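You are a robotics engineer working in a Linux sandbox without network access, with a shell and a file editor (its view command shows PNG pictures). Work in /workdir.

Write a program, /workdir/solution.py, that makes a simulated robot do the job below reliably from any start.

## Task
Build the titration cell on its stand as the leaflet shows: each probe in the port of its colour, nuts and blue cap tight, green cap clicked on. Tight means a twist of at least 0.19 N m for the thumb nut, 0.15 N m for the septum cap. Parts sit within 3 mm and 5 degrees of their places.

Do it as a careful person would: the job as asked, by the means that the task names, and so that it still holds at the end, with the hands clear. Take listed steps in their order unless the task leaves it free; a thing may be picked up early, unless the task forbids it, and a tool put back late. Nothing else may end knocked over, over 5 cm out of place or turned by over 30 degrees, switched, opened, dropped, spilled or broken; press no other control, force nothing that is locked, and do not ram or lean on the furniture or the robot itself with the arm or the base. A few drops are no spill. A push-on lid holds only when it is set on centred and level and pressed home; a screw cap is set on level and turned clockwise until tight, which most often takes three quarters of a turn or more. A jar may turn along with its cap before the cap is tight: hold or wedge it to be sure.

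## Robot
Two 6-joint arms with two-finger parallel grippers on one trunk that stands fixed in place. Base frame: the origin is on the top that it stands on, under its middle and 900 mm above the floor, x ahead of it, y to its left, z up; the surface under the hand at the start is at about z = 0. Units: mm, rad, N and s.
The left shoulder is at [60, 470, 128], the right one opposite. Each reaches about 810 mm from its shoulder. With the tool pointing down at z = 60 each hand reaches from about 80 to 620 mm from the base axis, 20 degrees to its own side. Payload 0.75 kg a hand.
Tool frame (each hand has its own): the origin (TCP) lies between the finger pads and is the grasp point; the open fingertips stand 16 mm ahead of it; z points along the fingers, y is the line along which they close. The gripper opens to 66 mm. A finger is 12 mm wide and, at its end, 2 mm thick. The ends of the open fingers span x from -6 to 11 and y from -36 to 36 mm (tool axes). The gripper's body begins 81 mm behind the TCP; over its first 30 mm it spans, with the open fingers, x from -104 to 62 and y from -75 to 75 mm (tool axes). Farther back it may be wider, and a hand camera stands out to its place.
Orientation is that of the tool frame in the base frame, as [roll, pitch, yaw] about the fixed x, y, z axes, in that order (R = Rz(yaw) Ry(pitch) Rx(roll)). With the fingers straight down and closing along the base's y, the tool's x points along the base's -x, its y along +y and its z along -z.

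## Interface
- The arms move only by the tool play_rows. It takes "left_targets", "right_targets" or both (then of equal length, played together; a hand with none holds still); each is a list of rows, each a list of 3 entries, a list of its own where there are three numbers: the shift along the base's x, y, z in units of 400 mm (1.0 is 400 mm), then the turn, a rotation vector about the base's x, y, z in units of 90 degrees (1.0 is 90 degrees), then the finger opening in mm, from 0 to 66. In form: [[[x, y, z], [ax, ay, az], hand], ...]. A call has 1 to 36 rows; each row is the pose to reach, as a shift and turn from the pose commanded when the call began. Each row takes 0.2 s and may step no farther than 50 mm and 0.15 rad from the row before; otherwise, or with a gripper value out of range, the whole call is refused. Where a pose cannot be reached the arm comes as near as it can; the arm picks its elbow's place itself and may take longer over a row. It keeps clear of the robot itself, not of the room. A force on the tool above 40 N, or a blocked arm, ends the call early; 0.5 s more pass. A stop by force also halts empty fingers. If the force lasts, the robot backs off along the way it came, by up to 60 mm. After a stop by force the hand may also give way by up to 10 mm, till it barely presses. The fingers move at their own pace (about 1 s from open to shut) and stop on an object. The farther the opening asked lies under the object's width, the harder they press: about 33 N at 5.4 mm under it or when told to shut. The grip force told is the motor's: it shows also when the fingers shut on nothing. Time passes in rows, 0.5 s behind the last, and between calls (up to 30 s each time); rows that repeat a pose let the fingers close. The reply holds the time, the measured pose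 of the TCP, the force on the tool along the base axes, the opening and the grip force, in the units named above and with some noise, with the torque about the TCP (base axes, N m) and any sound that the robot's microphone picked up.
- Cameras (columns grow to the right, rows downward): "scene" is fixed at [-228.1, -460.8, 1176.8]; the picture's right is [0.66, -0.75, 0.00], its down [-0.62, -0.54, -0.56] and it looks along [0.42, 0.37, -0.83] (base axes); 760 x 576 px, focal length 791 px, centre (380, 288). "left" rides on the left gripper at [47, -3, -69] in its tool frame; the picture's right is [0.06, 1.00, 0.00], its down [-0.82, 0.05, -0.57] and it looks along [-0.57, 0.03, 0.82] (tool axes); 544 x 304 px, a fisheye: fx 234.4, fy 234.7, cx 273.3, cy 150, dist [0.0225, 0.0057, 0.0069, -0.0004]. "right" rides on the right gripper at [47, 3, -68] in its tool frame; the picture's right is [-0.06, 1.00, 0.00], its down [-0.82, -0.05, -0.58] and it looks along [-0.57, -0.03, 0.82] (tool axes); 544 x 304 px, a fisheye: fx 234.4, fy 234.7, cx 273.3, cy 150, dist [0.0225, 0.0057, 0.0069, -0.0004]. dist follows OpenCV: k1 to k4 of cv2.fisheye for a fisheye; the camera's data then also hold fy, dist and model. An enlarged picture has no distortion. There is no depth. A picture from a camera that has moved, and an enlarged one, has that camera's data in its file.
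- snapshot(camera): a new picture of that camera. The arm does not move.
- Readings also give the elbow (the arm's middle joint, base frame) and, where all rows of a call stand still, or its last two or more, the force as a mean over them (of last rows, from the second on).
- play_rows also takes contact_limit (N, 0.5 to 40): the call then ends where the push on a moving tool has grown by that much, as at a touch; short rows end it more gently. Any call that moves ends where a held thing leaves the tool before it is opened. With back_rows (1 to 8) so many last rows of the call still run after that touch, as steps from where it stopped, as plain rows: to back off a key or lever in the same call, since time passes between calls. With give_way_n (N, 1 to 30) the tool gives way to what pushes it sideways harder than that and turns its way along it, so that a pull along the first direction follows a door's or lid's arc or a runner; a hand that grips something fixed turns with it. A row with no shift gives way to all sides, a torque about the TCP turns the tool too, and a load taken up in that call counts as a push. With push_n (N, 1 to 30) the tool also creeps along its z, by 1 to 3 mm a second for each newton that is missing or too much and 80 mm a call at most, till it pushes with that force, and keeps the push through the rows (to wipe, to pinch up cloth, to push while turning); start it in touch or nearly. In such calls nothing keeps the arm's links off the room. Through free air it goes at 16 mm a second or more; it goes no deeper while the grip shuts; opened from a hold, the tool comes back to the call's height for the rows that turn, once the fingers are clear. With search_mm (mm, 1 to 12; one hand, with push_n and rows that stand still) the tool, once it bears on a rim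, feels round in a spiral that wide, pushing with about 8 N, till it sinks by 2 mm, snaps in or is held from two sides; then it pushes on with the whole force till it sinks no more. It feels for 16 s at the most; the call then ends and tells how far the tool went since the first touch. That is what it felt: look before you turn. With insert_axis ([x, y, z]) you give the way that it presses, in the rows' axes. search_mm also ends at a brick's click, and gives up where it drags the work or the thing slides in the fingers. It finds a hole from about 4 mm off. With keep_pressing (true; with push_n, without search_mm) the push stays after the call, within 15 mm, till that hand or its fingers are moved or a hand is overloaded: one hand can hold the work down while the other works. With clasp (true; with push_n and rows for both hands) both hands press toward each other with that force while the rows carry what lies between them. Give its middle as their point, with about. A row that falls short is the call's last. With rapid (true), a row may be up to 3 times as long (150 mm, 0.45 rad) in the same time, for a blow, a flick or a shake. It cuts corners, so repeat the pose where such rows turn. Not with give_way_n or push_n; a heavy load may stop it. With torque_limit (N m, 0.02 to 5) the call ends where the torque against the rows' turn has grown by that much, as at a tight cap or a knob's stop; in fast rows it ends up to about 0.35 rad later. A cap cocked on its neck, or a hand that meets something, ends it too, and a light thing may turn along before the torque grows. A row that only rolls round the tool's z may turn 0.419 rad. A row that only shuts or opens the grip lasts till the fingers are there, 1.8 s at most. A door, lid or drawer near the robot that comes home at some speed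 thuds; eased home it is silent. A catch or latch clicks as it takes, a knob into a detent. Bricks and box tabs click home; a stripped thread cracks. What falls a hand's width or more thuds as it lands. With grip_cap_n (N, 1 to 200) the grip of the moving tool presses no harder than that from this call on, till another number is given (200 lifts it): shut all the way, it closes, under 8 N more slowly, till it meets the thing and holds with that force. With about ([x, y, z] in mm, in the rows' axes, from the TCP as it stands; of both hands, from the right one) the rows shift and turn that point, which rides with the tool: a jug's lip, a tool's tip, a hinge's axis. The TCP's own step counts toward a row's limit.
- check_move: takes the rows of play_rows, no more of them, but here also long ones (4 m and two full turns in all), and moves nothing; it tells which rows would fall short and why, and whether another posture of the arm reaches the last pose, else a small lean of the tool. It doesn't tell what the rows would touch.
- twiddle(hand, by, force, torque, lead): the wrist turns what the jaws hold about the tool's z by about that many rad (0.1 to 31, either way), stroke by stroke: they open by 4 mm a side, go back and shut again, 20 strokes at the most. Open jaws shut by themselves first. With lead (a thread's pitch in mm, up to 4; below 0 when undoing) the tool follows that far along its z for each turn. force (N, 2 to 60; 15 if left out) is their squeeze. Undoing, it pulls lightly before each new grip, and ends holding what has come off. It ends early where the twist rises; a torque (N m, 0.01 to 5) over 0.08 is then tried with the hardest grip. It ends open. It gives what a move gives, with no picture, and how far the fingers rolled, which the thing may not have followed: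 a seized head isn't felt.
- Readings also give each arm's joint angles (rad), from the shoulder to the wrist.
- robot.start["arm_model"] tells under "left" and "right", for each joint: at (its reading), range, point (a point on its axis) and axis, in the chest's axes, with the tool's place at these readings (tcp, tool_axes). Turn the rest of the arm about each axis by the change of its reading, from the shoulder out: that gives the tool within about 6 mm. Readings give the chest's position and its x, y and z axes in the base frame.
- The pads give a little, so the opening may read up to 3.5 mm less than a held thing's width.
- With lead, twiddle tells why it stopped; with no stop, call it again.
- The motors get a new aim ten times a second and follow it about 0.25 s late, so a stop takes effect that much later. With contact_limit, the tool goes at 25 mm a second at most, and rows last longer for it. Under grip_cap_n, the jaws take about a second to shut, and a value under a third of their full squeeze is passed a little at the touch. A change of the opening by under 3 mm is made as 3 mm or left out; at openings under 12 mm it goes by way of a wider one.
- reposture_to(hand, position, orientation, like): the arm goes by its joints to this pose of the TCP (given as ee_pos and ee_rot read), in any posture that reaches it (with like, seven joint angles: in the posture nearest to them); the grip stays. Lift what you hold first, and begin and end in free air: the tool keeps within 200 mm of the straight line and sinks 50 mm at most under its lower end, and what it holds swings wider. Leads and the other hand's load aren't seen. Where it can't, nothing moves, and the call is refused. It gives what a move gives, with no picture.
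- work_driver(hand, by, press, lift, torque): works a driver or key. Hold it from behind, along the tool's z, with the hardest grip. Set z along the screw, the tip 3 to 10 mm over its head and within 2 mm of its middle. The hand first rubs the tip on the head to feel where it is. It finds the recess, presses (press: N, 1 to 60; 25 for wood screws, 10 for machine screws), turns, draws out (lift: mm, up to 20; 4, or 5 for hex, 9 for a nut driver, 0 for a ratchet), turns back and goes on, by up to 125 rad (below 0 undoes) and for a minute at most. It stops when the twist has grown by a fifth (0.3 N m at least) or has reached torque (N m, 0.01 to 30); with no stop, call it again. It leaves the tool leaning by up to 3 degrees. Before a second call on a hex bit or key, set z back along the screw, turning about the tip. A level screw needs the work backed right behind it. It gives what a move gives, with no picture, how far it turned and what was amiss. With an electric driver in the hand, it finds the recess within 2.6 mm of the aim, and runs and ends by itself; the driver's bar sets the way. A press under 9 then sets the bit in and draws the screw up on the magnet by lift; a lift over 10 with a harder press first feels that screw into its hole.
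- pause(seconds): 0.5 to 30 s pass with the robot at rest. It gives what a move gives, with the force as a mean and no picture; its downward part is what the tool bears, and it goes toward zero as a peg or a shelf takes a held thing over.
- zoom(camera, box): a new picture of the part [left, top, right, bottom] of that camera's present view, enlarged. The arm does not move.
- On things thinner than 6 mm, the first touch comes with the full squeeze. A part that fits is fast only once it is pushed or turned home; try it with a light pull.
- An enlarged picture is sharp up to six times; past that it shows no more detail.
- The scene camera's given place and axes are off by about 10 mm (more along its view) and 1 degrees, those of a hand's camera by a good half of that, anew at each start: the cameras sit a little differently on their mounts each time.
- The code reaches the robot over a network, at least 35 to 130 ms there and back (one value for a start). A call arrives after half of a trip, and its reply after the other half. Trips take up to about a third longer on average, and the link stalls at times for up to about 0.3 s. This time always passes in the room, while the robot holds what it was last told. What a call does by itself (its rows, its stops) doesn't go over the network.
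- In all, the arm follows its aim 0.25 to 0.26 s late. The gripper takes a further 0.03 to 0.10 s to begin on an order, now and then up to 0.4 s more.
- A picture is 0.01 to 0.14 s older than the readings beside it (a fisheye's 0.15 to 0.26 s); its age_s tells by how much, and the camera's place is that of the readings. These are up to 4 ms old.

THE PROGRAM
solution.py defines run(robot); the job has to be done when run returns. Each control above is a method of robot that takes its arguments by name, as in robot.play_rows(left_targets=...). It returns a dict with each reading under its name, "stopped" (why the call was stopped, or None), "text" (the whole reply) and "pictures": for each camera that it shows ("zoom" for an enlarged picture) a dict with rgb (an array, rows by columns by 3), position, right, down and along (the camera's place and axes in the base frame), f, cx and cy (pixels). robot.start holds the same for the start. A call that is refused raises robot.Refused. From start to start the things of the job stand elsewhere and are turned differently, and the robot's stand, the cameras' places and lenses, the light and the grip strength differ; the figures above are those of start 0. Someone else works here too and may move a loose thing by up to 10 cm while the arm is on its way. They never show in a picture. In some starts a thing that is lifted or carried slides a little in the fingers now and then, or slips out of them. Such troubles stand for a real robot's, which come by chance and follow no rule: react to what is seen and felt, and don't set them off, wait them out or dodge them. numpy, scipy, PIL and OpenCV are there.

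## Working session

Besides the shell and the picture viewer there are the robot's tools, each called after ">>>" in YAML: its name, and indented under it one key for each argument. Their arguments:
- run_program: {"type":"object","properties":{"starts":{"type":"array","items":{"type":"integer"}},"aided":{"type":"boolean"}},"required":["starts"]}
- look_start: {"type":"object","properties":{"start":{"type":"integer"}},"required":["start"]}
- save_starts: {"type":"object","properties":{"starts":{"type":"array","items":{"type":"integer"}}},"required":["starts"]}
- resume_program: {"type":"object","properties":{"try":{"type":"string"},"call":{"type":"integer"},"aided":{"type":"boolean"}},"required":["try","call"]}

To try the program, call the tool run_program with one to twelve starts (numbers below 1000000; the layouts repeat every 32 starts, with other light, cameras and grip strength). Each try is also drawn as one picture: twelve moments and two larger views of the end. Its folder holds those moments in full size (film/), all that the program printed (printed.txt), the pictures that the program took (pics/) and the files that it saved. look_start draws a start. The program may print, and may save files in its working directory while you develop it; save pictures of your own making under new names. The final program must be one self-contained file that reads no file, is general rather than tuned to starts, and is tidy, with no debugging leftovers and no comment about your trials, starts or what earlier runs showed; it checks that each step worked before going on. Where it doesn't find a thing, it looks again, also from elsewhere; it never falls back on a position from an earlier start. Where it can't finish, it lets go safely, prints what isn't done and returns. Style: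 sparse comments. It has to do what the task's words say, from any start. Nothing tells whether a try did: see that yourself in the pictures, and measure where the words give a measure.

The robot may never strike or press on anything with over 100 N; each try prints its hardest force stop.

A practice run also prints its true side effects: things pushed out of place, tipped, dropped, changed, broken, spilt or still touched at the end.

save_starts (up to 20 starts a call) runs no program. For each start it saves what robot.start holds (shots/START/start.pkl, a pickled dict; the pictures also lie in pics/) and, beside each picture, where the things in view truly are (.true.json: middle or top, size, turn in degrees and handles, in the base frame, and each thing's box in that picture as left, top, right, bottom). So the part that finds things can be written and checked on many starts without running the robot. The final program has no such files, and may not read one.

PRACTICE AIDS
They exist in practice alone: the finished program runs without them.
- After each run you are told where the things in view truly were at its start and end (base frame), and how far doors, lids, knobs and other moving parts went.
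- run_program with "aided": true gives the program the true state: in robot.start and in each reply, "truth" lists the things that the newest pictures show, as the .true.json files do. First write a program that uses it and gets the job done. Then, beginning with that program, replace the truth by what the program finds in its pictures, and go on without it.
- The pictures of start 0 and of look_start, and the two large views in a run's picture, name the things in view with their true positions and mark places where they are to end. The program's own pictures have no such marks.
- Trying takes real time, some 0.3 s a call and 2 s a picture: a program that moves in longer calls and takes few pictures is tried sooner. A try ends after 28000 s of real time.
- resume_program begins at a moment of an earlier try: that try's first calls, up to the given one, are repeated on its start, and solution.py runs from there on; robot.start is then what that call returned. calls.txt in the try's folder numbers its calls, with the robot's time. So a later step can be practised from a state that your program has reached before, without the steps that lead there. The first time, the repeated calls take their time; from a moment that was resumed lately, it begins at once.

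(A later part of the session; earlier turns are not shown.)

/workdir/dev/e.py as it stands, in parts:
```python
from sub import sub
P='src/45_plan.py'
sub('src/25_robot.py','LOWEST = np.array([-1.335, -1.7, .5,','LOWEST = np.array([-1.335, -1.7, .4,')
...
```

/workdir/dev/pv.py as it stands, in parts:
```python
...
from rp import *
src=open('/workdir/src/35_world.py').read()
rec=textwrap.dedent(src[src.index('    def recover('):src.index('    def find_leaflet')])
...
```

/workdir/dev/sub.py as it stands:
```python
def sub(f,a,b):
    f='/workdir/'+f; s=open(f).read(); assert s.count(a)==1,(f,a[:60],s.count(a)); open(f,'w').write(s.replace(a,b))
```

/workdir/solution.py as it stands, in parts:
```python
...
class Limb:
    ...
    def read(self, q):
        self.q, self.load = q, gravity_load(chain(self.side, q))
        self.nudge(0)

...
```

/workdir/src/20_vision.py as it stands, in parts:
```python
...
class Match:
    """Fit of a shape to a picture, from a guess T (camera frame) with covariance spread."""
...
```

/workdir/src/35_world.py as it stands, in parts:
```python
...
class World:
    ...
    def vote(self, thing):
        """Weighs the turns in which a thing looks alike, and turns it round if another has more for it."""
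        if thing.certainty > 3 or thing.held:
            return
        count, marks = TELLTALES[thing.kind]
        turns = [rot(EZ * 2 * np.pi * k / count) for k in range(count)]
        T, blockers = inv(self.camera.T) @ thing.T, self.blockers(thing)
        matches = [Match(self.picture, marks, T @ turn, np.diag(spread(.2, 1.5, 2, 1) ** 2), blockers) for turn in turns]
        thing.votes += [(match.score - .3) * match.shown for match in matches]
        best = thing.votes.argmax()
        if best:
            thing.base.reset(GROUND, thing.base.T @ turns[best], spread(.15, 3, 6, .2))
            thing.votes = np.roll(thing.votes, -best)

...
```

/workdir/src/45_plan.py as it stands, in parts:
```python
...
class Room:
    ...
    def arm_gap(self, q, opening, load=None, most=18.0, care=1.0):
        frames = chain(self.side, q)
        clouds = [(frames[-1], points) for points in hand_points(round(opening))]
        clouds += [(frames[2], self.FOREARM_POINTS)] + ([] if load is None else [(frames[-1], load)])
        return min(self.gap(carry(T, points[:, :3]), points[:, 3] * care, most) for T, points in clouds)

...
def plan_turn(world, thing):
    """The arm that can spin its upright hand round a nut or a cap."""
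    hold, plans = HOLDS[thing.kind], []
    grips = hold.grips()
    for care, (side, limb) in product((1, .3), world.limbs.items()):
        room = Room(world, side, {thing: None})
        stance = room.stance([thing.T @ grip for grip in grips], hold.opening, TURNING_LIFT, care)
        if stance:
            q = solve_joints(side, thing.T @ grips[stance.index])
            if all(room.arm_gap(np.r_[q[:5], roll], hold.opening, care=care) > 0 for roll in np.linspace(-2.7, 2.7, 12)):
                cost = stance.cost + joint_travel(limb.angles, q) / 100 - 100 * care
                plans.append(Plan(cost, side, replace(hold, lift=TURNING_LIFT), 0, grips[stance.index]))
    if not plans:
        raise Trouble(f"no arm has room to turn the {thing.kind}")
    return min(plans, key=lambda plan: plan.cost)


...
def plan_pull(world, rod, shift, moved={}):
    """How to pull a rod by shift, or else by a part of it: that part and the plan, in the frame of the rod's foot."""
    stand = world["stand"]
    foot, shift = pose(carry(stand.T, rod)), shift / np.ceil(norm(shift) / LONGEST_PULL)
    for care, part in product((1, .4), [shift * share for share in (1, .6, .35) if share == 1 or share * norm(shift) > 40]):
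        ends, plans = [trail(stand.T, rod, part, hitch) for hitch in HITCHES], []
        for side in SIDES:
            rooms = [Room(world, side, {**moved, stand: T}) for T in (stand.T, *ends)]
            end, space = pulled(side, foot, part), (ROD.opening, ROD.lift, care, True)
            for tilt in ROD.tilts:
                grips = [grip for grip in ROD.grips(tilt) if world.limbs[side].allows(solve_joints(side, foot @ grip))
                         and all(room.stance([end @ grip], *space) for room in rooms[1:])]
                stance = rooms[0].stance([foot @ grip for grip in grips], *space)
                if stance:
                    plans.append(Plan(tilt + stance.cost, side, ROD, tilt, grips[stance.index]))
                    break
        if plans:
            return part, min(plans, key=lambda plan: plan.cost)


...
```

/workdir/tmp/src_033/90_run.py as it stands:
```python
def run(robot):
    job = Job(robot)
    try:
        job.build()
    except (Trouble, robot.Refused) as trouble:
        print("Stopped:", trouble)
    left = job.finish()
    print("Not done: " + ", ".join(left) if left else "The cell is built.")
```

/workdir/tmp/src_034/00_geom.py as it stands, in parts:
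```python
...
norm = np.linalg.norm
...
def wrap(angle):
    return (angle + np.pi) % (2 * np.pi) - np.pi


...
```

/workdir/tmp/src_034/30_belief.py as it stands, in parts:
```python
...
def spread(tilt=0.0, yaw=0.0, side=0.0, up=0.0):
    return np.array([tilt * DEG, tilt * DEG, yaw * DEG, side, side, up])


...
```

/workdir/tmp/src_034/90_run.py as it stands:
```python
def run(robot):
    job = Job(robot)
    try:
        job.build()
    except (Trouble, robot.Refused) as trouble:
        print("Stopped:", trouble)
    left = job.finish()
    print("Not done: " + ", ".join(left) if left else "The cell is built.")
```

```bash
cd /workdir; sed -n 1,300p src/50_job.py
```

```text
# ---------------------------------------------------------------- looking

Sight = namedtuple("Sight", "seen missed")
WIDE = [100, 0, 444, 150]
TILES = [[x, y, x + 380, y + 288] for x, y in ((90, 30), (330, 130), (60, 200), (290, 288))]
# Views of the table from a hand: radius, bearing, height, tilt and roll.
OUTLOOKS = [(280, 10, 315, 0, 40), (450, -5, 340, 30, 0), (320, -35, 315, 0, -70),
            (450, -40, 340, 30, 0), (450, -72, 340, 25, 0), (300, -70, 315, 0, 70)]
PARKED = 240, 60, 315


def outlook(side, radius, bearing, z, tilt=0, roll=0):
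    return posture(side, radius, bearing * DEG * SIDES[side], z, tilt * DEG, roll * DEG * SIDES[side])


def box_of(thing, T=None, grow=0.0):
    corners = thing.shape.corners
    return carry(thing.T if T is None else T, list(product(*zip(corners.min(0) - grow, corners.max(0) + grow))))


def cells_around(place):
    return np.array([(place[0] + x, place[1] + y, 0) for x in (-45, 45) for y in (-45, 45)])


class Lookout:
    """Takes pictures and moves the arms through free air."""

    def __init__(self, robot):
        self.robot, self.world = robot, World()
        self.arms = {side: Arm(robot, limb) for side, limb in self.world.limbs.items()}
        self.lenses, self.chance = robot.start["pictures"], np.random.default_rng(0)

    def look(self, source, box=None):
        """Takes a picture and tells which known things it shows, or fails to show, in their places."""
        world = self.world
        if box is None:
            world.take_in(source, self.robot.snapshot(camera=source)["pictures"][source])
        else:
            world.take_in(source, self.robot.zoom(camera=source, box=box)["pictures"]["zoom"])
        if source in self.arms and not self.arms[source].held:
            world.see_fingers()
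        matches = world.track_all().items()
        return Sight({thing for thing, match in matches if match.seen},
                     {thing for thing, match in matches if match.missed})

    def look_at(self, source, *points):
        lens, scene = self.lenses[source], source == "scene"
        points = carry(inv((self.world.scene if scene else self.world.limbs[source].mount).T), np.vstack(points))
        angle = np.arccos(unit(points)[:, 2:])
        uv = unit(points[:, :2]) * (np.tan(angle) if scene else angle) * lens["f"] + (lens["cx"], lens["cy"])
        bounds = np.array([(0, 0), (760, 576)] if scene else [(80, 0), (464, 220)])
        half = np.clip(np.ptp(uv, axis=0) / 2 + 8, 50, np.ptp(bounds, axis=0) / 2)
        middle = np.clip((uv.min(0) + uv.max(0)) / 2, bounds[0] + half, bounds[1] - half)
        return self.look(source, [int(v) for v in (*(middle - half), *(middle + half))])

    def travel(self, arm, goal, opening=None):
        """Goes to a posture, once the other arm is out of the way."""
        for other in self.arms.values():
            if other is not arm:
                self.park(other)
        self.go(arm, goal, opening or arm.opening)

    def go(self, arm, goal, opening):
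        arm.withdraw()
        other = next(other.limb for other in self.arms.values() if other is not arm)
        room, load = Room(self.world, arm.side, {arm.held: None}, other.bodies() + [(finger_shapes(66), other.T)]), None
        if arm.held:
            load = with_margin(carry(arm.held.local, arm.held.shape.surface(8)))
        way = room.route(arm.limb.angles, goal, max(opening, arm.limb.width), load)
        arm.opening = opening
        arm.go(*way)

    def park(self, arm):
        goal = outlook(arm.side, *PARKED)
        if joint_travel(arm.limb.angles, goal) > 100:
            self.go(arm, goal, arm.opening)

    def survey(self):
        """Finds all things and, from seeing them with each hand, the errors of the arms."""
        world = self.world
        for side, arm in self.arms.items():
            arm.shift(EZ * (315 - arm.limb.T[2, 3]), step=30)
            arm.go(outlook(side, 280, -20, 315), outlook(side, *PARKED))
        for box in [None] + TILES:
            self.look("scene", box)
            if box is None:
                world.find_leaflet()
            world.discover_all()
        for side, arm in self.arms.items():
            for view in OUTLOOKS:
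                arm.go(outlook(side, *view))
                self.look(side, WIDE)
                world.discover_all()
            arm.go(outlook(side, *PARKED))
        self.look("scene")
        world.leaflet_score -= .1
        world.find_leaflet()
        world.discover_all()
        views = self.views(TABLE.mean(0))
        while not all(thing.known and thing.certainty > .4 for thing in world.things) and next(views, None):
            world.discover_all()

    def check_table(self):
        """Notices things that someone has moved."""
        for thing in self.look("scene").missed:
            if thing.parent is GROUND and thing not in self.look_at("scene", box_of(thing, grow=110)).seen:
                self.world.discover(thing, cells_around(thing.middle))

    def views(self, place):
        """Takes one picture after another, first of the surroundings of a place and then of all."""
        yield self.look_at("scene", place + circle(170, 0, n=8))
        for side in sorted(SIDES, key=lambda side: reach(side, place)):
            arm = self.arms[side]
            goals = [outlook(side, *view + self.chance.uniform(-1, 1, 5) * (20, 4, 15, 6, 50)) for view in OUTLOOKS]
            for goal in sorted(filter(arm.limb.allows, goals), key=lambda q: norm(chain(side, q)[-1, :3, 3] - place)):
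                with suppress(Trouble):
                    self.travel(arm, goal)
                    yield self.look(side, WIDE)
            self.park(arm)
            for box in TILES:
                yield self.look("scene", box)

    def find(self, thing):
        """Searches for a thing that is not where it was."""
        world, doubt = self.world, spread(2, 8 * (thing.shape.turn > 0), 1.5, 3)
        world.declare(thing, False)
        thing.attach(GROUND)
        for _ in self.views(thing.middle):
            if world.recover(thing, thing.haunts.items(), doubt) or thing.kind not in SLOTS and world.discover(thing):
                return
        raise Trouble(f"the {thing.kind} cannot be found")

    def sight(self, arm, thing):
        """Looks at a thing with the hand's camera; it, or what it stands on, may have been moved meanwhile."""
        tips = carry(arm.limb.tool.T, [(0, y * (arm.limb.width / 2 + 14), z) for y in (-1, 1) for z in (TIP, -10)])
        for grow in (8, 25, 40):
            sight = self.look_at(arm.side, box_of(thing, grow=grow), tips)
            if thing in sight.seen or thing.kind == "glass" and thing.fitted:
                return
            suspect = thing if self.world.marker(thing.base) in sight.seen else thing.base
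            suspect.unsettle()
        if thing.parent is GROUND and thing in self.look_at("scene", box_of(thing, grow=60)).seen:
            return
        self.find(suspect)
        raise Trouble(f"the {thing.kind} was not where it had been")

    def locate_stand(self, arm):
        """Measures anew where the stand is, with the scene camera and a hand's."""
        stand = self.world["stand"]
        marker = self.world.marker(stand)
        for _ in range(3):
            sights = [self.look_at(source, box_of(stand, grow=30)) for source in ("scene", arm.side)]
            if any(marker in sight.seen for sight in sights):
                return
            stand.unsettle()
        self.find(stand)


# ---------------------------------------------------------------- handling parts

# How a part may have swivelled between the fingertips.
PIVOTS = [np.eye(4)] + [pose(8 * EZ, axis * angle * DEG) @ pose(-8 * EZ)
                        for axis in (EX, EY) for angle in (-30, -20, -10, 10, 20, 30)]


class Hands(Lookout):
    def settle(self, arm, part, goal, within, any_yaw=False):
        """Steers part, a pose in the tool frame, till it is sideways within so many mm of the goal."""
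        for upward in (1.6, 2, 2.4, 2.8):
            arm.steer(part, goal, any_yaw=any_yaw)
            miss = pose_miss(arm.limb.tool.T @ part, goal)
            if norm(miss[3:5]) < within and abs(miss[5]) < upward:
                return
        if norm(miss[3:]) > 8:
            raise Trouble("the hand does not get to its place")

    def approach(self, arm, thing, plan):
        """Brings the open fingers round a thing."""
        def above():
            room = room_for(self.world, arm.side, thing, thing.parent)
            return room.some_stance([thing.T @ grip], hold.opening, hold.lift).above

        hold, grip = plan.hold, plan.grip
        self.travel(arm, above(), hold.opening)
        self.sight(arm, thing)
        if joint_travel(arm.limb.angles, above()) > 45:
            raise Trouble(f"the {thing.kind} was not where it had been")
        arm.exit = EZ, (thing.T @ grip)[:3, 3] + EZ * hold.lift
        hover = min(thing.shape.height - hold.tips, 24) + 9
        arm.steer(inv(grip), pose(EZ * hover) @ thing.T, any_yaw=False, step=14)
        self.sight(arm, thing)
        if norm((arm.limb.tool.T - thing.T @ grip)[:2, 3]) > 16:
            raise Trouble(f"the {thing.kind} was not where it had been")
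        self.settle(arm, inv(grip), thing.T, 1.0)

    def pick(self, arm, thing, plan):
        self.approach(arm, thing, plan)
        arm.relax()
        if not arm.pinch(plan.hold):
            thing.unsettle()
            raise Trouble(f"the fingers missed the {thing.kind}")
        if thing.parent is GROUND:
            thing.origin = thing.T
        thing.attach(arm.limb.tool)
        if plan.hold.leans[1:]:
            thing.loosen(spread(4, 12 * (thing.shape.turn > 0), 2, 1))
        thing.loosen(spread(2.5, 2, 1, 1) if plan.hold.wall else spread(1, 3 * (thing.shape.turn > 0), .8, .5))
        arm.held, arm.held_width = thing, arm.limb.width

    def watch(self, arm, seat, source):
        """Measures where the held part sits in the fingers and where its seat is."""
        thing, base = arm.held, seat.parent.base
        thing.loosen(spread(.3, .2, .2, .2))
        for grow in (0, 12, 24):
            grow += 20 * (source == "scene")
            sight = self.look_at(source, box_of(thing, grow=grow + 6), box_of(thing, seat.T, grow + 22))
            astray = base and self.world.marker(base) in sight.missed
            if not astray and (source == "scene" or thing not in sight.missed):
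                return
            if astray:
                base.unsettle()
            else:
                guesses = [(thing.parent, pivot @ thing.local) for pivot in PIVOTS]
                self.world.recover(thing, guesses, spread(4, 5 * (thing.shape.turn > 0), 4, 3))
        if astray:
            self.locate_stand(arm)

    def insert(self, arm, seat, hold):
        """Carries the held part to its seat and gets it past the mouth."""
        def goal(height):
            return seat.parent.T @ seat.local(height) @ turn

        def lower(*heights, **more):
            arm.steer(thing.local, *map(goal, heights), any_yaw=any_yaw, **more)

        def entered():
            return not seat.mouth or thing.snapped or seat.offset(thing)[2] < seat.inside

        thing = arm.held
        any_yaw, turns = not (seat.keyed or seat.sunk), seat.turns(inv(thing.local))
        arm.withdraw()
        self.check_table()
        for _ in range(3):
            stance = room_for(self.world, arm.side, thing, seat.parent).some_stance(
                [seat.T @ turn @ inv(thing.local) for turn in turns], hold.width + hold.release, seat.column)
            turn, before = turns[stance.index], seat.T[:3, 3]
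            self.travel(arm, stance.above)
            self.watch(arm, seat, arm.side)
            tilt, aside, _ = seat.offset(thing)
            if norm(seat.T[:3, 3] - before) < 12 and aside < 20 and tilt < 9 * DEG:
                break
        if seat.parent is not GROUND:
            thing.haunts[seat.parent] = seat.local() @ turn
        arm.exit = EZ, arm.limb.tool.T[:3, 3]
        if seat.column > seat.mouth + 50:
            lower(seat.column - 5, 85 if seat.sunk else seat.mouth + 28, step=16)
            self.watch(arm, seat, arm.side)
        for _ in range(3):
            lower(seat.mouth + 9)
            self.watch(arm, seat, "scene")
            self.watch(arm, seat, arm.side)
            self.settle(arm, thing.local, goal(seat.mouth + 3.5), .6, any_yaw)
            with suppress(Stopped):
                lower(max(seat.inside - 3.5, -1), step=4, touch=True)
            if not entered():
                arm.press(arm.limb.angles, seat.push)
            if not (entered() or seat.glass):
                arm.feel_for_hole(8)
            if entered():
                return
            arm.shift(EZ * 10)
            thing.loosen(spread(2, 1 - any_yaw, 1, 1))
            seat.parent.base.loosen(spread(0, .5, 1, 0))
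        raise Trouble(f"the {thing.kind} does not go in")

    def place(self, arm, seat, hold):
        """Sets the held part into its seat, presses it home and lets go of it."""
        thing = arm.held
        if seat.glass or not seat.guides(thing):
            self.insert(arm, seat, hold)
        if seat.offset(thing)[2] > seat.slack + 1:
            with suppress(Stopped):
                arm.shift(-EZ * seat.offset(thing)[2], step=5, touch=True, contact_limit=20)
        start = arm.limb.angles
        if seat.push:
            arm.press(start, seat.push)
        if seat.snaps and not thing.snapped:
            arm.press(start, 32)
        high = max(seat.offset(thing)[2] - 1, 0)
        arm.relax()
        arm.held = None
        thing.attach(seat.parent)
        arm.set_opening(hold.width + hold.release)
        if seat.parent is GROUND:
            thing.reset(GROUND, pose((*thing.T[:2, 3], seat.T[2, 3]), EZ * yaw_of(thing.T)),
                        spread(.5, 4 * (thing.shape.turn > 0), 2, .5))
        else:
            thing.reset(seat.parent, pose(seat.local(high / 2)[:3, 3], EZ * yaw_of(thing.local)),
                        spread(min(.8 + high, 4), 3 * (thing.shape.turn > 0), seat.play, 1 + high))
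        if seat.glass:
```

```bash
cd /workdir; sed -n 300,560p src/50_job.py; cat src/90_run.py
```

```text
        if seat.glass:
            seat.glass.loosen(spread(0, 0, 1.2, 0))
        if seat.sunk:
            arm.exit_along_fingers(hold.lift)

    def inspect(self, arm, thing):
        """Looks how a part sits that has been let go. Glass hardly shows, nor does what lies in it."""
        arm.withdraw()
        for _ in range(3):
            sights = [self.look_at(source, box_of(thing, grow=30)) for source in (arm.side, "scene")]
            cocked = thing.kind == "seal ring" and thing in sights[0].missed
            if any(thing in sight.seen for sight in sights) and not cocked or thing.kind in ("glass", "cross"):
                return
            thing.loosen(spread(2, 0, 1.5, 4))
        if all(thing in sight.missed for sight in sights):
            self.find(thing)

    def put_away(self, arm, hold):
        """Sets the held part down in its slot of the rack, or on a free spot of the table."""
        thing = arm.held
        if thing.kind in SLOTS:
            seats = [slot_seat(self.world, thing.kind, thing.haunts[self.world["rack"]])] * 2
        else:
            spots = sorted(free_spots(self.world, thing, []),
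                           key=lambda spot: max(reach(arm.side, spot[0]), 450) - 2 * min(spot[1], 70))
            seats = [Seat(thing.kind, GROUND, T, column=hold.lift, push=0)
                     for T in [thing.origin] + [pose(place) for place, _ in spots[:300:10]]]
        for seat in seats:
            if arm.held:
                with suppress(Trouble):
                    self.place(arm, seat, hold)

    def let_go(self, arm):
        """Lowers the held part onto whatever is below it and opens the fingers."""
        thing = arm.held
        with suppress(Stopped):
            arm.shift(-EZ * thing.T[2, 3], touch=True, contact_limit=20)
        arm.held, arm.exit = None, (EZ, arm.limb.tool.T[:3, 3] + EZ * 80)
        thing.attach(GROUND)
        arm.set_opening(arm.limb.width + 10)

    def transfer(self, thing, seat, plan):
        """Takes a thing to a seat; if that fails, it is put away again."""
        arm = self.arms[plan.side]
        try:
            self.pick(arm, thing, plan)
            self.place(arm, seat, plan.hold)
        except Trouble:
            if arm.held:
                self.put_away(arm, plan.hold)
            raise
        if thing.fitted and not seat.thread:
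            self.inspect(arm, thing)

    def turn(self, thing, thread, turns, easy=0.0):
        """Screws a nut or cap down by so many turns or till it is tight. Returns whether it is."""
        if not thing.fitted:
            raise Trouble(f"the {thing.kind} has come off")
        plan = plan_turn(self.world, thing)
        arm = self.arms[plan.side]
        if arm.exit is None or norm(pose_miss(arm.limb.tool.T, thing.T @ plan.grip)[3:]) > 2.5 \
                or angle_between(arm.limb.tool.T[:3, 2], -thing.T[:3, 2]) > 2 * DEG:
            self.approach(arm, thing, plan)
        try:
            went, tight = arm.screw(plan.hold, thread, turns * 2 * np.pi, easy * 2 * np.pi)
        except Trouble:
            arm.set_opening(plan.hold.opening)
            arm.withdraw()
            raise
        thing.local = thing.local @ pose(-EZ * thread.pitch * went / (2 * np.pi))
        thing.loosen(spread(0, 0, 0, .8))
        thing.base.loosen(spread(0, 3, 2, 0))
        arm.withdraw()
        self.locate_stand(arm)
        return tight

    def pull(self, drag):
        """Draws the stand over the table by one of its rods."""
        def foot():
            return pose(carry(stand.T, drag.rod))

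        stand = self.world["stand"]
        shift, plan = plan_pull(self.world, drag.rod, drag.shift) or (None, None)
        if not plan:
            raise Trouble("there is no room to pull the stand")
        arm, before = self.arms[plan.side], foot()
        stance = Room(self.world, arm.side).some_stance([foot() @ plan.grip], ROD.opening, ROD.lift, slant=True)
        self.travel(arm, stance.above, ROD.opening)
        self.locate_stand(arm)
        if norm(foot() - before) > 12:
            raise Trouble("the stand was not where it had been")
        arm.exit_along_fingers(0)
        arm.steer(np.eye(4), backed(foot() @ plan.grip, 25, True), any_yaw=False)
        self.look_at(arm.side, box_of(stand))
        self.settle(arm, np.eye(4), foot() @ plan.grip, 1.5)
        if not arm.pinch(ROD):
            raise Trouble("the fingers missed the rod")
        start = arm.limb.tool.T[:3, 3]
        with suppress(Stopped):
            arm.haul(pulled(arm.side, foot(), shift) @ plan.grip, (6, 9, 12), 7)
        shift = (arm.limb.tool.T[:3, 3] - start) * (1, 1, 0)
        stand.reset(GROUND, trail(stand.T, drag.rod, shift, 200), spread(.15, 12, 14, .2))
        arm.relax()
        arm.set_opening(ROD.opening)
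        arm.exit_along_fingers(ROD.lift)
        arm.withdraw()
        self.locate_stand(arm)

    def slide(self, goal):
        """Slides the rack over the table by its bar."""
        rack, plan = self.world["rack"], plan_bar(self.world, goal)
        if not plan:
            raise Trouble("there is no room to slide the rack")
        arm = self.arms[plan.side]
        self.approach(arm, rack, plan)
        if not arm.pinch(BAR):
            raise Trouble("the fingers missed the rack")
        held = inv(arm.limb.tool.T) @ rack.T
        with suppress(Stopped):
            arm.haul(goal @ inv(held), (1.5, 3.5), 1.5)
        arm.relax()
        T = arm.limb.tool.T @ held
        rack.reset(GROUND, pose((*T[:2, 3], 0), EZ * yaw_of(T)), spread(.15, 3, 5, .2))
        arm.set_opening(BAR.opening)
        arm.exit = EZ, arm.limb.tool.T[:3, 3] + EZ * BAR.lift
        arm.withdraw()
        self.sight(arm, rack)


# ---------------------------------------------------------------- the job

class Job(Hands):
    def __init__(self, robot):
        super().__init__(robot)
        self.seats = seats(self.world)
        self.todo = list(self.seats)

    def persist(self, step, tries):
        """Repeats a step till it tells that it is done."""
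        reason = "a step has failed again and again"
        for _ in range(tries):
            try:
                if step():
                    return
            except Trouble as trouble:
                reason = trouble
                if any(arm.held for arm in self.arms.values()):
                    break
        raise Trouble(reason)

    def need(self, *things):
        for thing in things:
            if not thing.known:
                self.find(thing)

    def clear_way(self, mover, drag):
        for thing in drag.blocking:
            avoid = [(mover.shape, T) for T in drag.swept]
            move = plan_relay(self.world, thing, drag.swept[0][:3, 3], avoid=avoid)
            if not move:
                raise Trouble(f"the {thing.kind} cannot be cleared out of the {mover.kind}'s way")
            self.transfer(thing, *move)

    def bring_stand(self):
        """Pulls the stand, while it is empty, to where an upright hand can turn its nuts."""
        stand = self.world["stand"]
        self.need(stand, self.world["rack"])
        drag = site_room(self.world, stand.T) < 4 and plan_drag(self.world)
        if drag:
            self.clear_way(stand, drag)
            self.pull(drag)
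        return not drag

    def bring_rack(self):
        """Slides the rack to where one hand can take each probe to its port."""
        rack = self.world["rack"]
        self.need(self.world["stand"], rack)
        drag = plan_slide(self.world, [seat.kind for seat in self.todo if seat.kind in SLOTS])
        if drag:
            self.clear_way(rack, drag)
            rack.origin = rack.T if rack.origin is None else rack.origin
            self.slide(drag.swept[0])
        return not drag

    def rack_in_place(self):
        rack = self.world["rack"]
        return rack.origin is None or norm(pose_miss(rack.T, rack.origin) * (0, 0, 120, 1, 1, 0)) < 22

    def return_rack(self):
        rack = self.world["rack"]
        if not self.rack_in_place():
            self.need(rack)
            self.slide(rack.origin)
        return self.rack_in_place()

    def fit(self, seat):
        """Brings a part to its seat and takes it again, twice at most, if it does not sit right.
        A nut or cap is screwed down, short of tight."""
        def step():
            self.need(seat.parent.base, thing.base, thing)
            if not thing.fitted:
                move = plan_move(self.world, thing, seat, plans)
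                if not move:
                    thing.unsettle()
                    self.check_table()
                    raise Trouble(f"no arm can bring the {thing.kind} to its place")
                plans.append(move[1])
                self.transfer(thing, *move)
            elif not seat.has(thing):
                hold = plans[-1].hold
                retakes.append(plans[-1]._replace(hold=replace(hold, spare=hold.release + 1)))
                self.transfer(thing, seat, retakes[-1])
            if seat.thread and seat.has(thing):
                self.turn(thing, seat.thread, seat.thread.turns, seat.thread.turns - .6)
            nearly = thing.fitted and seat.offset(thing)[2] < seat.slack + 2 and not seat.snaps
            return seat.has(thing) or nearly and len(retakes) > 1

        thing = min((t for t in self.world.things if t.kind == seat.kind and not t.fitted),
                    key=lambda t: (not t.known, norm(t.middle - seat.T[:3, 3])))
        plans, retakes = [], []
        self.persist(step, 10)
        return thing

    def fasten(self, last, thread):
        """Tightens all of a kind in turn, once the last is on, so that the head stays level."""
        others = [thing for thing in self.world.things if thing.kind == last.kind and thing is not last]
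        if all(thing.fitted for thing in others):
            for thing in [last] + others + [last] * bool(others):
                self.persist(lambda: self.turn(thing, thread, 2.5), 7)

    def build(self):
        while self.todo:
            waiting = [seat for seat in self.todo if seat.kind in SLOTS]
            seat = self.todo[0]
            if seat is self.seats[0]:
                self.persist(self.bring_stand, 16)
            if seat in waiting:
                self.persist(self.bring_rack, 6)
                seat = plan_order(self.world, waiting)[0]
            thing = self.fit(seat)
            if seat.thread:
                self.fasten(thing, seat.thread)
            self.todo.remove(seat)

    def finish(self):
        """Lets go, puts the rack back, takes the hands away, and returns what is not done."""
        for arm in self.arms.values():
            with suppress(Trouble):
                if arm.held:
                    self.let_go(arm)
        with suppress(Trouble):
            self.persist(self.return_rack, 5)
        for arm in self.arms.values():
            with suppress(Trouble):
                self.park(arm)
        loose = [thing.kind for thing in self.world.things if not thing.fitted]
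        left = [seat.kind for seat in self.seats if seat in self.todo or seat.kind in loose]
        return left + ["putting the rack back"] * (not self.rack_in_place())
def run(robot):
    job = Job(robot)
    try:
        job.survey()
        job.build()
    except (Trouble, robot.Refused) as trouble:
        print("Stopped:", trouble)
    left = job.finish()
    print("Not done: " + ", ".join(left) if left else "The cell is built.")
```

```bash
cd /workdir/dev; grep -n "[^_a-z]wrap(" *.py ../src/*.py | head; cat sub.py; cat dry.py | head -60; cat build.py
```

```text
../src/00_geom.py:37:def wrap(angle):
def sub(f,a,b):
    f='/workdir/'+f; s=open(f).read(); assert s.count(a)==1,(f,a[:60],s.count(a)); open(f,'w').write(s.replace(a,b))
"""Dry run of Job's logic. usage: dry.py N... (N>=100: synthetic)"""
from lib import *
WS=pickle.load(open('worlds.pkl','rb'))
SMALL=('nut','septum','blue cap','green cap','cross')
def note(*a): pass
def layout(s):
    rng=np.random.default_rng(s)
    b=s if s<100 else [3,4,15,17][s%4] if s>=1000 else s%20
    things=list(WS[b]['things']); leaf=WS[b]['leaflet']; R=dict(things)['rack']
    if b in(5,6,9,13,18): leaf=R@pose([-290 if b==5 else -240,245,0])
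    have=[k for k,T in things]; missing=[k for k in set(SMALL) if k not in have]+['nut']*(3-have.count('nut'))
    if s>=100:
        missing=list(SMALL)+['nut']*2; things=[(k,T) for k,T in things if k not in SMALL]
        G=pose(np.r_[rng.uniform(-20,20,2),0]); things=[(k,G@T) for k,T in things]; leaf=G@leaf; R=G@R
    for k in missing:
        while True:
            p=carry(R,[rng.uniform(-400,215),rng.uniform(-280,280),0]); sh=SHAPES[k]
            if min(reach(h,p) for h in SIDES)>755 or p[0]<60: continue
            bodies=[(SHAPES[a],T) for a,T in things]+[(LEAFLET,leaf),(MAST,np.eye(4))]+[(FOOT,pose(shoulder(h)*(1,1,0))) for h in SIDES]
            gap=min(so.distance(carry(inv(T),p+EZ*np.array([[8],[65]]))).min() if not so.bore else norm(carry(inv(T),p)[:2])-so.high[0] for shp,T in bodies for so in shp.solids if so.high[2]>5)
            q=carry(inv(leaf),p)
            if gap<sh.width/2+12 or abs(q[0])<230 and q[1]>0: continue
            out=(abs(carry(inv(R),p)[:2])-(125,110)).max()
            things.append((k,pose(p*(1,1,0)+EZ*4*(out<0),EZ*rng.uniform(0,7)))); break
    return things,leaf
class Dry(Job):
    def __init__(self,s):
        self.rng=np.random.default_rng(s); things,leaf=layout(s)
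        W=self.world=World(); W.leaflet=leaf
        for kind,T in things:
            t=next(t for t in W.things if t.kind==kind and not t.known); t.reset(GROUND,T,0.); t.known=True
        for k in SLOTS: W[k].attach(W['rack'])
        for h,l in W.limbs.items(): l.read(outlook(h,*PARKED))
        self.robot=type('R',(),{'Refused':type('X',(Exception,),{})}); self.arms={}
        self.seats=seats(W); self.todo=list(self.seats); self.txt=[]; self.ims=[]; self.pulls=0
    def name(self,plan): return '%s%d%s'%(plan.side[0],plan.slope,'*%d'%np.round(angle_between(plan.grip[:3,2],-EZ)/DEG) if plan.hold.care<1 else '')
    def transfer(self,th,seat,plan):
        W=self.world; side,grip,hold=plan.side,plan.grip,plan.hold; R=Room(W,side); R2=Room(W,side,{th:None})
        self.txt.append(('%s:%s' if seat.parent is not GROUND else '(%s:%s)')%(th.kind[:3],self.name(plan)))
        hi=R2.some_stance([th.T@grip],hold.opening,hold.lift).above
        opts=[seat.local()@t for t in seat.turns(grip)]; to=room_for(W,side,th,seat.parent).some_stance([seat.parent.T@t@grip for t in opts],hold.width+hold.release,seat.column)
        if abs(hi[3])>1: self.txt[-1]+='~%.1f'%hi[3]
        try:
            R.route(outlook(side,*PARKED),hi,hold.opening); R2.route(hi,to.above,hold.width,with_margin(carry(inv(grip),th.shape.surface(8))))
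        except Trouble: self.txt[-1]+='/NOWAY'; raise
        th.reset(seat.parent,opts[to.index],0.); th.snapped=True
    def turn(self,th,thread,turns,easy=0):
        p=plan_turn(self.world,th)
        if easy: self.txt[-1]+='@'+p.side[0]
        return True
    def pull(self,d):
        W=self.world; p=plan_pull(W,d.rod,d.shift)
        if not p: self.txt.append('PULL?'); raise Trouble('no pull')
        self.txt.append('D%d,%d%s'%(*p[0][:2],self.name(p[1])))
        W['stand'].reset(GROUND,trail(W['stand'].T,d.rod,p[0]*self.rng.uniform(.88,1.08),self.rng.uniform(120,350)),0.)
    def slide(self,goal):
        W=self.world; p=plan_bar(W,goal)
        if not p: self.txt.append('BAR?'); raise Trouble('no bar')
        self.txt.append('R%d,%d%s'%(*(goal-W['rack'].T)[:2,3],self.name(p))+'@%d'%p.grip[0,3])
        W['rack'].reset(GROUND,pose(self.rng.normal(0,4,3)*(1,1,0))@goal@rot(EZ*self.rng.normal(0,.03)),0.)
"""usage: build.py [extra dev files or python statements...]   (none: the clean program)"""
import sys,glob
parts=[open(f).read().strip('\n') for f in sorted(glob.glob('/workdir/src/[0-9]*.py'))]+[open('/workdir/dev/'+f).read() if f.endswith('.py') else f for f in sys.argv[1:]]
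open('/workdir/solution.py','w').write('\n\n\n'.join(parts)+'\n')
```

```bash
cd /workdir/dev; python - <<'E'
from sub import sub
sub('src/00_geom.py','''def wrap(angle):
    return (angle + np.pi) % (2 * np.pi) - np.pi


''','')
sub('src/35_world.py','''        matches = [Match(self.picture, marks, T @ turn, np.diag(spread(.2, 1.5, 2, 1) ** 2), blockers) for turn in turns]
''','''        doubt = np.diag(spread(.2, 1.5, 2, 1) ** 2)
        matches = [Match(self.picture, marks, T @ turn, doubt, blockers) for turn in turns]
''')
sub('src/45_plan.py','''            if all(room.arm_gap(np.r_[q[:5], roll], hold.opening, care=care) > 0 for roll in np.linspace(-2.7, 2.7, 12)):
''','''            spun = [np.r_[q[:5], roll] for roll in np.linspace(-2.7, 2.7, 12)]
            if all(room.arm_gap(angles, hold.opening, care=care) > 0 for angles in spun):
''')
sub('src/45_plan.py','''    for care, part in product((1, .4), [shift * share for share in (1, .6, .35) if share == 1 or share * norm(shift) > 40]):
''','''    parts = [shift] + [shift * share for share in (.6, .35) if share * norm(shift) > 40]
    for care, part in product((1, .4), parts):
''')
E
cd /workdir; awk 'length>120 {print FILENAME": "FNR}' src/*.py; cd dev; time timeout 550 python dry.py 3 100:103; python -m pyflakes --version 2>/dev/null
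```

```text
3 (hea:r0) (sea:r0) (gla:r40) (nut:r12) D-75,-90r33 D-50,-70r24 D-52,-60r24 D-60,-60r24 cen:r12 gla:r0 cro:r13 sea:r0 hea:r0 nut:r12@r nut:r0@r (nut:l0) nut:r0@r (sep:l66*30) sep:r0 blu:r12@r (gre:r0) R-80,-144l0@48 dry:r24 dra:r12 dos:r33 ele:r45 gre:r0 R83,130l0@48 32s
100 D0,90l24 cen:l12 gla:l0 (cro:r0) cro:l13 sea:l0 hea:l0 nut:l0@l nut:l24@l nut:l33@l (sep:r33) sep:l0 blu:l24@l R-16,64r0@48 dos:l33 dra:l12 dry:l24 ele:l40 gre:l24 R12,-66r0@48 10s
101 cen:l12 gla:l0 (cro:r0) cro:l13 sea:l0 hea:l0 nut:l24@l (nut:r0) nut:l12@l nut:r24@l sep:l0 blu:l33@l dry:l33 dra:l24 dos:l45 ele:r52 gre:l0 8s
102 cen:l12 gla:l0 (cro:r24) (cro:r33) cro:l13 sea:l0 hea:l0 nut:l24@l nut:r33@l nut:r0@l sep:r24 blu:r24@l ele:r24 dos:r40 dry:r33 dra:r24 gre:r33 9s
real	1m0.018s
user	1m0.348s
sys	0m0.156s
```

```bash
cd /workdir; cat dev/log.py; cat dev/stack.py; cat dev/sm.sh; df -h /workdir | tail -1
```

```text
# ---- development logging
import os, pickle, time, re, traceback
np.set_printoptions(suppress=True, precision=2, linewidth=200)
NAMES={'cell stirrer stand':'stand','centring ring':'centring ring','glass titration cell':'glass','stirring cross':'cross','seal ring':'seal ring','cell head':'head','rubber septum':'septum','drying tube':'drying tube','platinum electrode':'electrode','dosing tip':'dosing tip','drain tube':'drain tube','thumb nut':'nut','septum cap':'blue cap','vent cap':'green cap','probe holder':'rack'}
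class D: n=0; truth=[]; f=None; job=None; stop_after=None; resume=None; pic=0; rgb=None; ms=[]; t0=time.time(); calls=[]; focus=None; brief=[]
def note(*a):
    if D.f is None: D.f=open('log.txt','w')
    print('%3d'%D.n,*[('%.2f'%x if isinstance(x,float) else x) for x in a],file=D.f,flush=True)
def tru(th):
    c=[u for u in D.truth if NAMES.get(u['name'])==th.kind]
    if not c: return ''
    u=min(c,key=lambda u:norm(np.array(u['centre'])-th.middle))
    return 'true %s tilt%d z%s est-true %s'%(np.array(u['centre']),u['tilt'],u['foot_top_z'],(th.middle-u['centre']).round(1))
class Proxy:
    def __init__(s,r): s.r=r; s.start=r.start; s.Refused=r.Refused; D.truth=r.start.get('truth',[])
    def __getattr__(s,name):
        def f(**k):
            D.n+=1; rep=getattr(s.r,name)(**k)
            if rep.get('truth'):
                new=rep['truth']; names={u['name'] for u in new}; D.truth=new+[u for u in D.truth if u['name'] not in names]
            if name in('zoom','snapshot'):
                D.rgb=next(iter(rep['pictures'].values()))['rgb']; D.box=k.get('box')
            else:
                side=k.get('hand') or ('left' if 'left_targets' in k else 'right'); rows=k.get(side+'_targets',[])
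                extra=[l for l in rep['text'].split('\n') if not re.match(r'(t|left_.*|right_.*|chest.*|stopped):|\w+ joints allow',l)]
                note('   .',name[:4],side[0],len(rows),'t%.0f'%rep['t'],'p',np.array(rep[side+'_ee_pos']),'F',np.array(rep[side+'_ft_force']),'Mz',rep[side+'_moment'][2],'q%.2f'%rep[side+'_joint angles'][6],'w',rep[side+'_width'],rep[side+'_grasp_force'],rep['stopped'] or '',' | '.join(extra)[:400])
            D.calls.append((name,k,{a:b for a,b in rep.items() if a!='pictures'}))
            return rep
        return f
def wrap_(cls,name,before=None,after=None):
    old=getattr(cls,name)
    def new(self,*a,**k):
        if before: before(self,*a,**k)
        r=old(self,*a,**k)
        if after: after(self,r,*a,**k)
        return r
    setattr(cls,name,new)
def _tracked(W,ms):
    img=np.ascontiguousarray(D.rgb[...,::-1])
    for m in list(ms.values())+D.ms:
        if m.count<12 or not hasattr(m,'fits') or len(m.fits)!=len(m.points): continue
        for u,f in zip(m.picture.project(m.T,m.points,m.normals)[0],m.fits):
            if (abs(u)<5000).all(): cv2.circle(img,tuple(int(x) for x in np.round(u*16)),10,(0,255,0) if f>.5 else (255,0,255),-1,cv2.LINE_AA,4)
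    os.makedirs('ov',exist_ok=True); cv2.putText(img,str(D.n),(3,14),0,.5,(0,0,255),2); cv2.imwrite('ov/%03d.jpg'%D.n,img)
    note('   #',W.source[0],'f%d'%W.picture.f,*['fing%d/%d'%(m.score*100,m.surprise) for m in D.ms],*['%s%d/%d%s'%(t.kind[:4],m.score*100,m.surprise,'' if m.seen else '!(%d)'%(m.shown*100)) for t,m in ms.items() if m.count>=12]); D.ms=[]
    th=D.focus
    if th is not None and th.known:
        s=tru(th)
        if isinstance(th.parent,Frame) and not isinstance(th.parent,Thing) and D.grip is not None: s+=' inhand %s'%(log(D.grip@th.local)*[57,57,57,1,1,1]).round(1)
        note('     ',th.kind,s, '| stand',tru(W['stand'])[-18:])
wrap_(World,'track_all',after=_tracked)
wrap_(World,'recover',after=lambda W,r,th,*a:note('RECOVER',th.kind,r))
wrap_(World,'see_fingers',after=lambda W,m:D.ms.append(m))
wrap_(World,'discover',after=lambda W,r,th,*a,**k: r and note('found',th.kind,th.middle,tru(th)))
def _pick(J,arm,th,plan): D.focus,D.grip=th,plan.grip; note('PICK',th.kind,arm.side,'slope %d%s'%(plan.slope,'*'*(plan.hold.care<1)),th.middle.round())
wrap_(Hands,'approach',before=_pick)
wrap_(Hands,'place',before=lambda J,arm,seat,hold:note('PLACE',arm.held.kind,seat.T[:3,3]))
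wrap_(Hands,'turn',before=lambda J,th,thread,*a:note('TURN',th.kind,*a))
wrap_(Lookout,'find',before=lambda J,th:note('FIND',th.kind))
def _fit(J,seat):
    J.seat=seat
    note('STEP',seat.kind,'real %.0f cpu %.0f'%(time.time()-D.t0,time.process_time()))
    _save(J)
    if D.stop_after is not None and len(J.todo)<=D.stop_after: raise Trouble('dev stop')
def _save(J):
    pickle.dump(D.calls,open('calls.pkl','wb'))
    keep=J.robot,J.lenses,J.world.picture; J.robot=J.world.picture=None; J.lenses={k:{a:v[a] for a in('f','cx','cy')} for k,v in J.lenses.items()}
    for a in J.arms.values(): a.robot=None
    for t in J.world.things: t.shape=None
    import sys,io
    class P(pickle.Pickler):
        def persistent_id(s,o):
            if o is GROUND: return 'GROUND'
            if isinstance(o,type) and globals().get(o.__name__) is o: return o.__name__
    with open('ck_%03d.pkl'%D.n,'wb') as f: P(f).dump(J)
    for t in J.world.things: t.shape=SHAPES[t.kind]
    J.robot,J.lenses,J.world.picture=keep
    for a in J.arms.values(): a.robot=J.robot
wrap_(Job,'fit',before=_fit)
for _n in('bring_stand','bring_rack','return_rack'): wrap_(Job,_n,before=lambda J,*a,**k:_save(J))
wrap_(Hands,'slide',before=lambda J,g:(setattr(D,'W',J.world),note('SLIDE',(g-J.world['rack'].T)[:2,3])))
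wrap_(Arm,'haul',before=lambda a,g,*k:note('HAUL',pose_miss(a.limb.tool.T,g)[3:],tru(D.W['stand'])),after=lambda a,r,g,*k:note('HAULED',pose_miss(a.limb.tool.T,g)[3:],tru(D.W['stand'])))
wrap_(Hands,'pull',before=lambda J,d:setattr(D,'W',J.world))
def _trouble(self,*a): Exception.__init__(self,*a); note('trouble',*a)
Trouble.__init__=_trouble
def _place(J,arm,seat,hold): D.seat=seat; D.arm=arm
wrap_(Hands,'place',before=_place)
def _off(tag):
    return lambda arm,*a,**k: arm.held and note(tag,D.seat.offset(arm.held)[2])
wrap_(Arm,'press',before=_off('entered'))
wrap_(Arm,'feel_for_hole',before=_off('FEEL'),after=lambda a,r,n:_off('entered')(a))
wrap_(Arm,'relax',before=_off('seated'))
def _look(J,r,*a,**k): D.sights=getattr(D,'sights',[])[-1:]+[r]
wrap_(Lookout,'look',after=_look)
wrap_(Hands,'inspect',after=lambda J,r,arm,th:note('ended',[(th in s.seen,th in s.missed) for s in D.sights],log(inv(J.seat.local())@th.local)*(57,57,57,1,1,1)))
wrap_(Arm,'screw',after=lambda a,r,*k:note('turned',r[0]/2/np.pi,r[1]))
_plan_drag=plan_drag
def plan_drag(W,*a):
    d=_plan_drag(W,*a); st=W['stand']
    if d: note('DRAG',d.rod[:2].round(),d.shift[:2],[t.kind for t in d.blocking],st.T[:2,3].round(),round(yaw_of(st.T)/DEG))
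    return d
_oldfit=Job.fit
def _skipfit(J,seat):
    try: return _oldfit(J,seat)
    except Trouble as t:
        note('SKIPPED',seat.kind,t)
        if not getattr(D,'skip',0) or any(a.held for a in J.arms.values()) or 'dev stop' in str(t) or seat.thread: raise
Job.fit=_skipfit
def load_job(path,robot):
    class U(pickle.Unpickler):
        def persistent_load(s,i): return globals()[i]
    J=U(open(path,'rb')).load(); J.robot=robot; J.world.source=None
    for a in J.arms.values(): a.robot=robot
    for t in J.world.things: t.shape=SHAPES[t.kind]
    J.seats=seats(J.world); J.todo=[next(n for n in J.seats if n.kind==s.kind and norm(n.nominal[:2,3]-vars(s).get('local',vars(s).get('nominal'))[:2,3])<1) for s in J.todo]
    return J
_run=run
def run(robot):
    robot=Proxy(robot)
    try:
        if D.resume:
            D.n=int(D.resume.split('_')[-1][:-4]); J=load_job(D.resume,robot)
            try:
                J.build()
            except Trouble as t: print('Stopped:',t)
            print('left',J.finish())
        else: _run(robot)
    except Exception: note(traceback.format_exc()); print(traceback.format_exc()[-600:])
    print('calls',D.n,'cpu %.0f real %.0f'%(time.process_time(),time.time()-D.t0),*D.brief)
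    pickle.dump(D.calls,open('calls.pkl','wb'))
import pickle,sys,numpy as np
for run in sys.argv[1:]:
    calls=pickle.load(open('/workdir/runs/%s/calls.pkl'%run,'rb')); st={}; last=None; print(run)
    for n,(name,k,rep) in enumerate(calls,1):
        if name not in('zoom','snapshot'): continue
        now={u['name']:np.array(u['centre']) for u in rep.get('truth') or []}
        st.update(now)
        s=st.get('cell stirrer stand')
        if s is None or 'cell stirrer stand' not in now: continue
        o=[]
        for nm,z in(('centring ring',46),('glass titration cell',79),('stirring cross',48),('seal ring',119)):
            o.append('%s(%d,%d)'%(nm[:4],*(now[nm]-s)[:2]) if nm in now and abs(now[nm][2]-z)<2 and np.hypot(*(now[nm]-s)[:2])<15 else '')
        line=(tuple(s[:2]),o)
        if any(o) and (last is None or line[0]!=last[0] or any(a and a!=b for a,b in zip(o,last[1]))):
            print('  ',n,s[:2],*o)
            last=(line[0],[a or b for a,b in zip(o,last[1] if last else o)])
#!/bin/bash
# usage: sm.sh RUN...   short summary
for r in "$@"; do echo "== $r: $(tr '\n' ' ' < /workdir/runs/$r/printed.txt | cut -c1-300)"; grep -E 'DRAG|trouble|SKIP|FIND|RECOVER|FEEL|entered|seated|ended|turned|heard|PICK|Error' /workdir/runs/$r/log.txt | python3 -c "
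import sys,re
out=[];last=''
for l in sys.stdin:
    l=re.sub(r'\s+',' ',l).strip(); n,l=l.split(' ',1)
    if l==last: continue
    last=l
    if l.startswith('PICK'): m=re.match(r'PICK (.*) (l|r)\w+ slope (\S+)',l); out.append('\n %s %s %s%s'%(n,m[1],m[2],m[3]))
    elif l.startswith('entered'): out.append('e%.0f'%float(l.split()[1]))
    elif l.startswith('seated'): out.append('s%.1f'%float(l.split()[1]))
    elif l.startswith('ended'):
        f=re.findall(r'\((\w)\w+, (\w)\w+\)',l); v=[float(x) for x in l[l.rindex('[')+1:-1].split()]
        out.append('<%s t%.1f a%.1f z%.1f>'%(''.join('+' if a=='T' else '-' if b=='T' else '.' for a,b in f),(v[0]**2+v[1]**2)**.5,(v[3]**2+v[4]**2)**.5,v[5]))
    elif 'heard' in l: out.append('HEARD:'+l.split('heard: ')[1][:12])
    elif l.startswith('turned'): out.append('T'+l[7:13])
    else: out.append('[%s %s]'%(n,l[:90]))
print(' '.join(out).replace(' \n',';').replace('\n',';'))
"; done
/dev/vda        252G  8.4G   73G  11% /
```

```bash
cd /workdir; rm -rf tmp/src_037; cp -r src tmp/src_037; python dev/build.py log.py; python -c "import ast;ast.parse(open('solution.py').read())"
```

```text
(no output)
```

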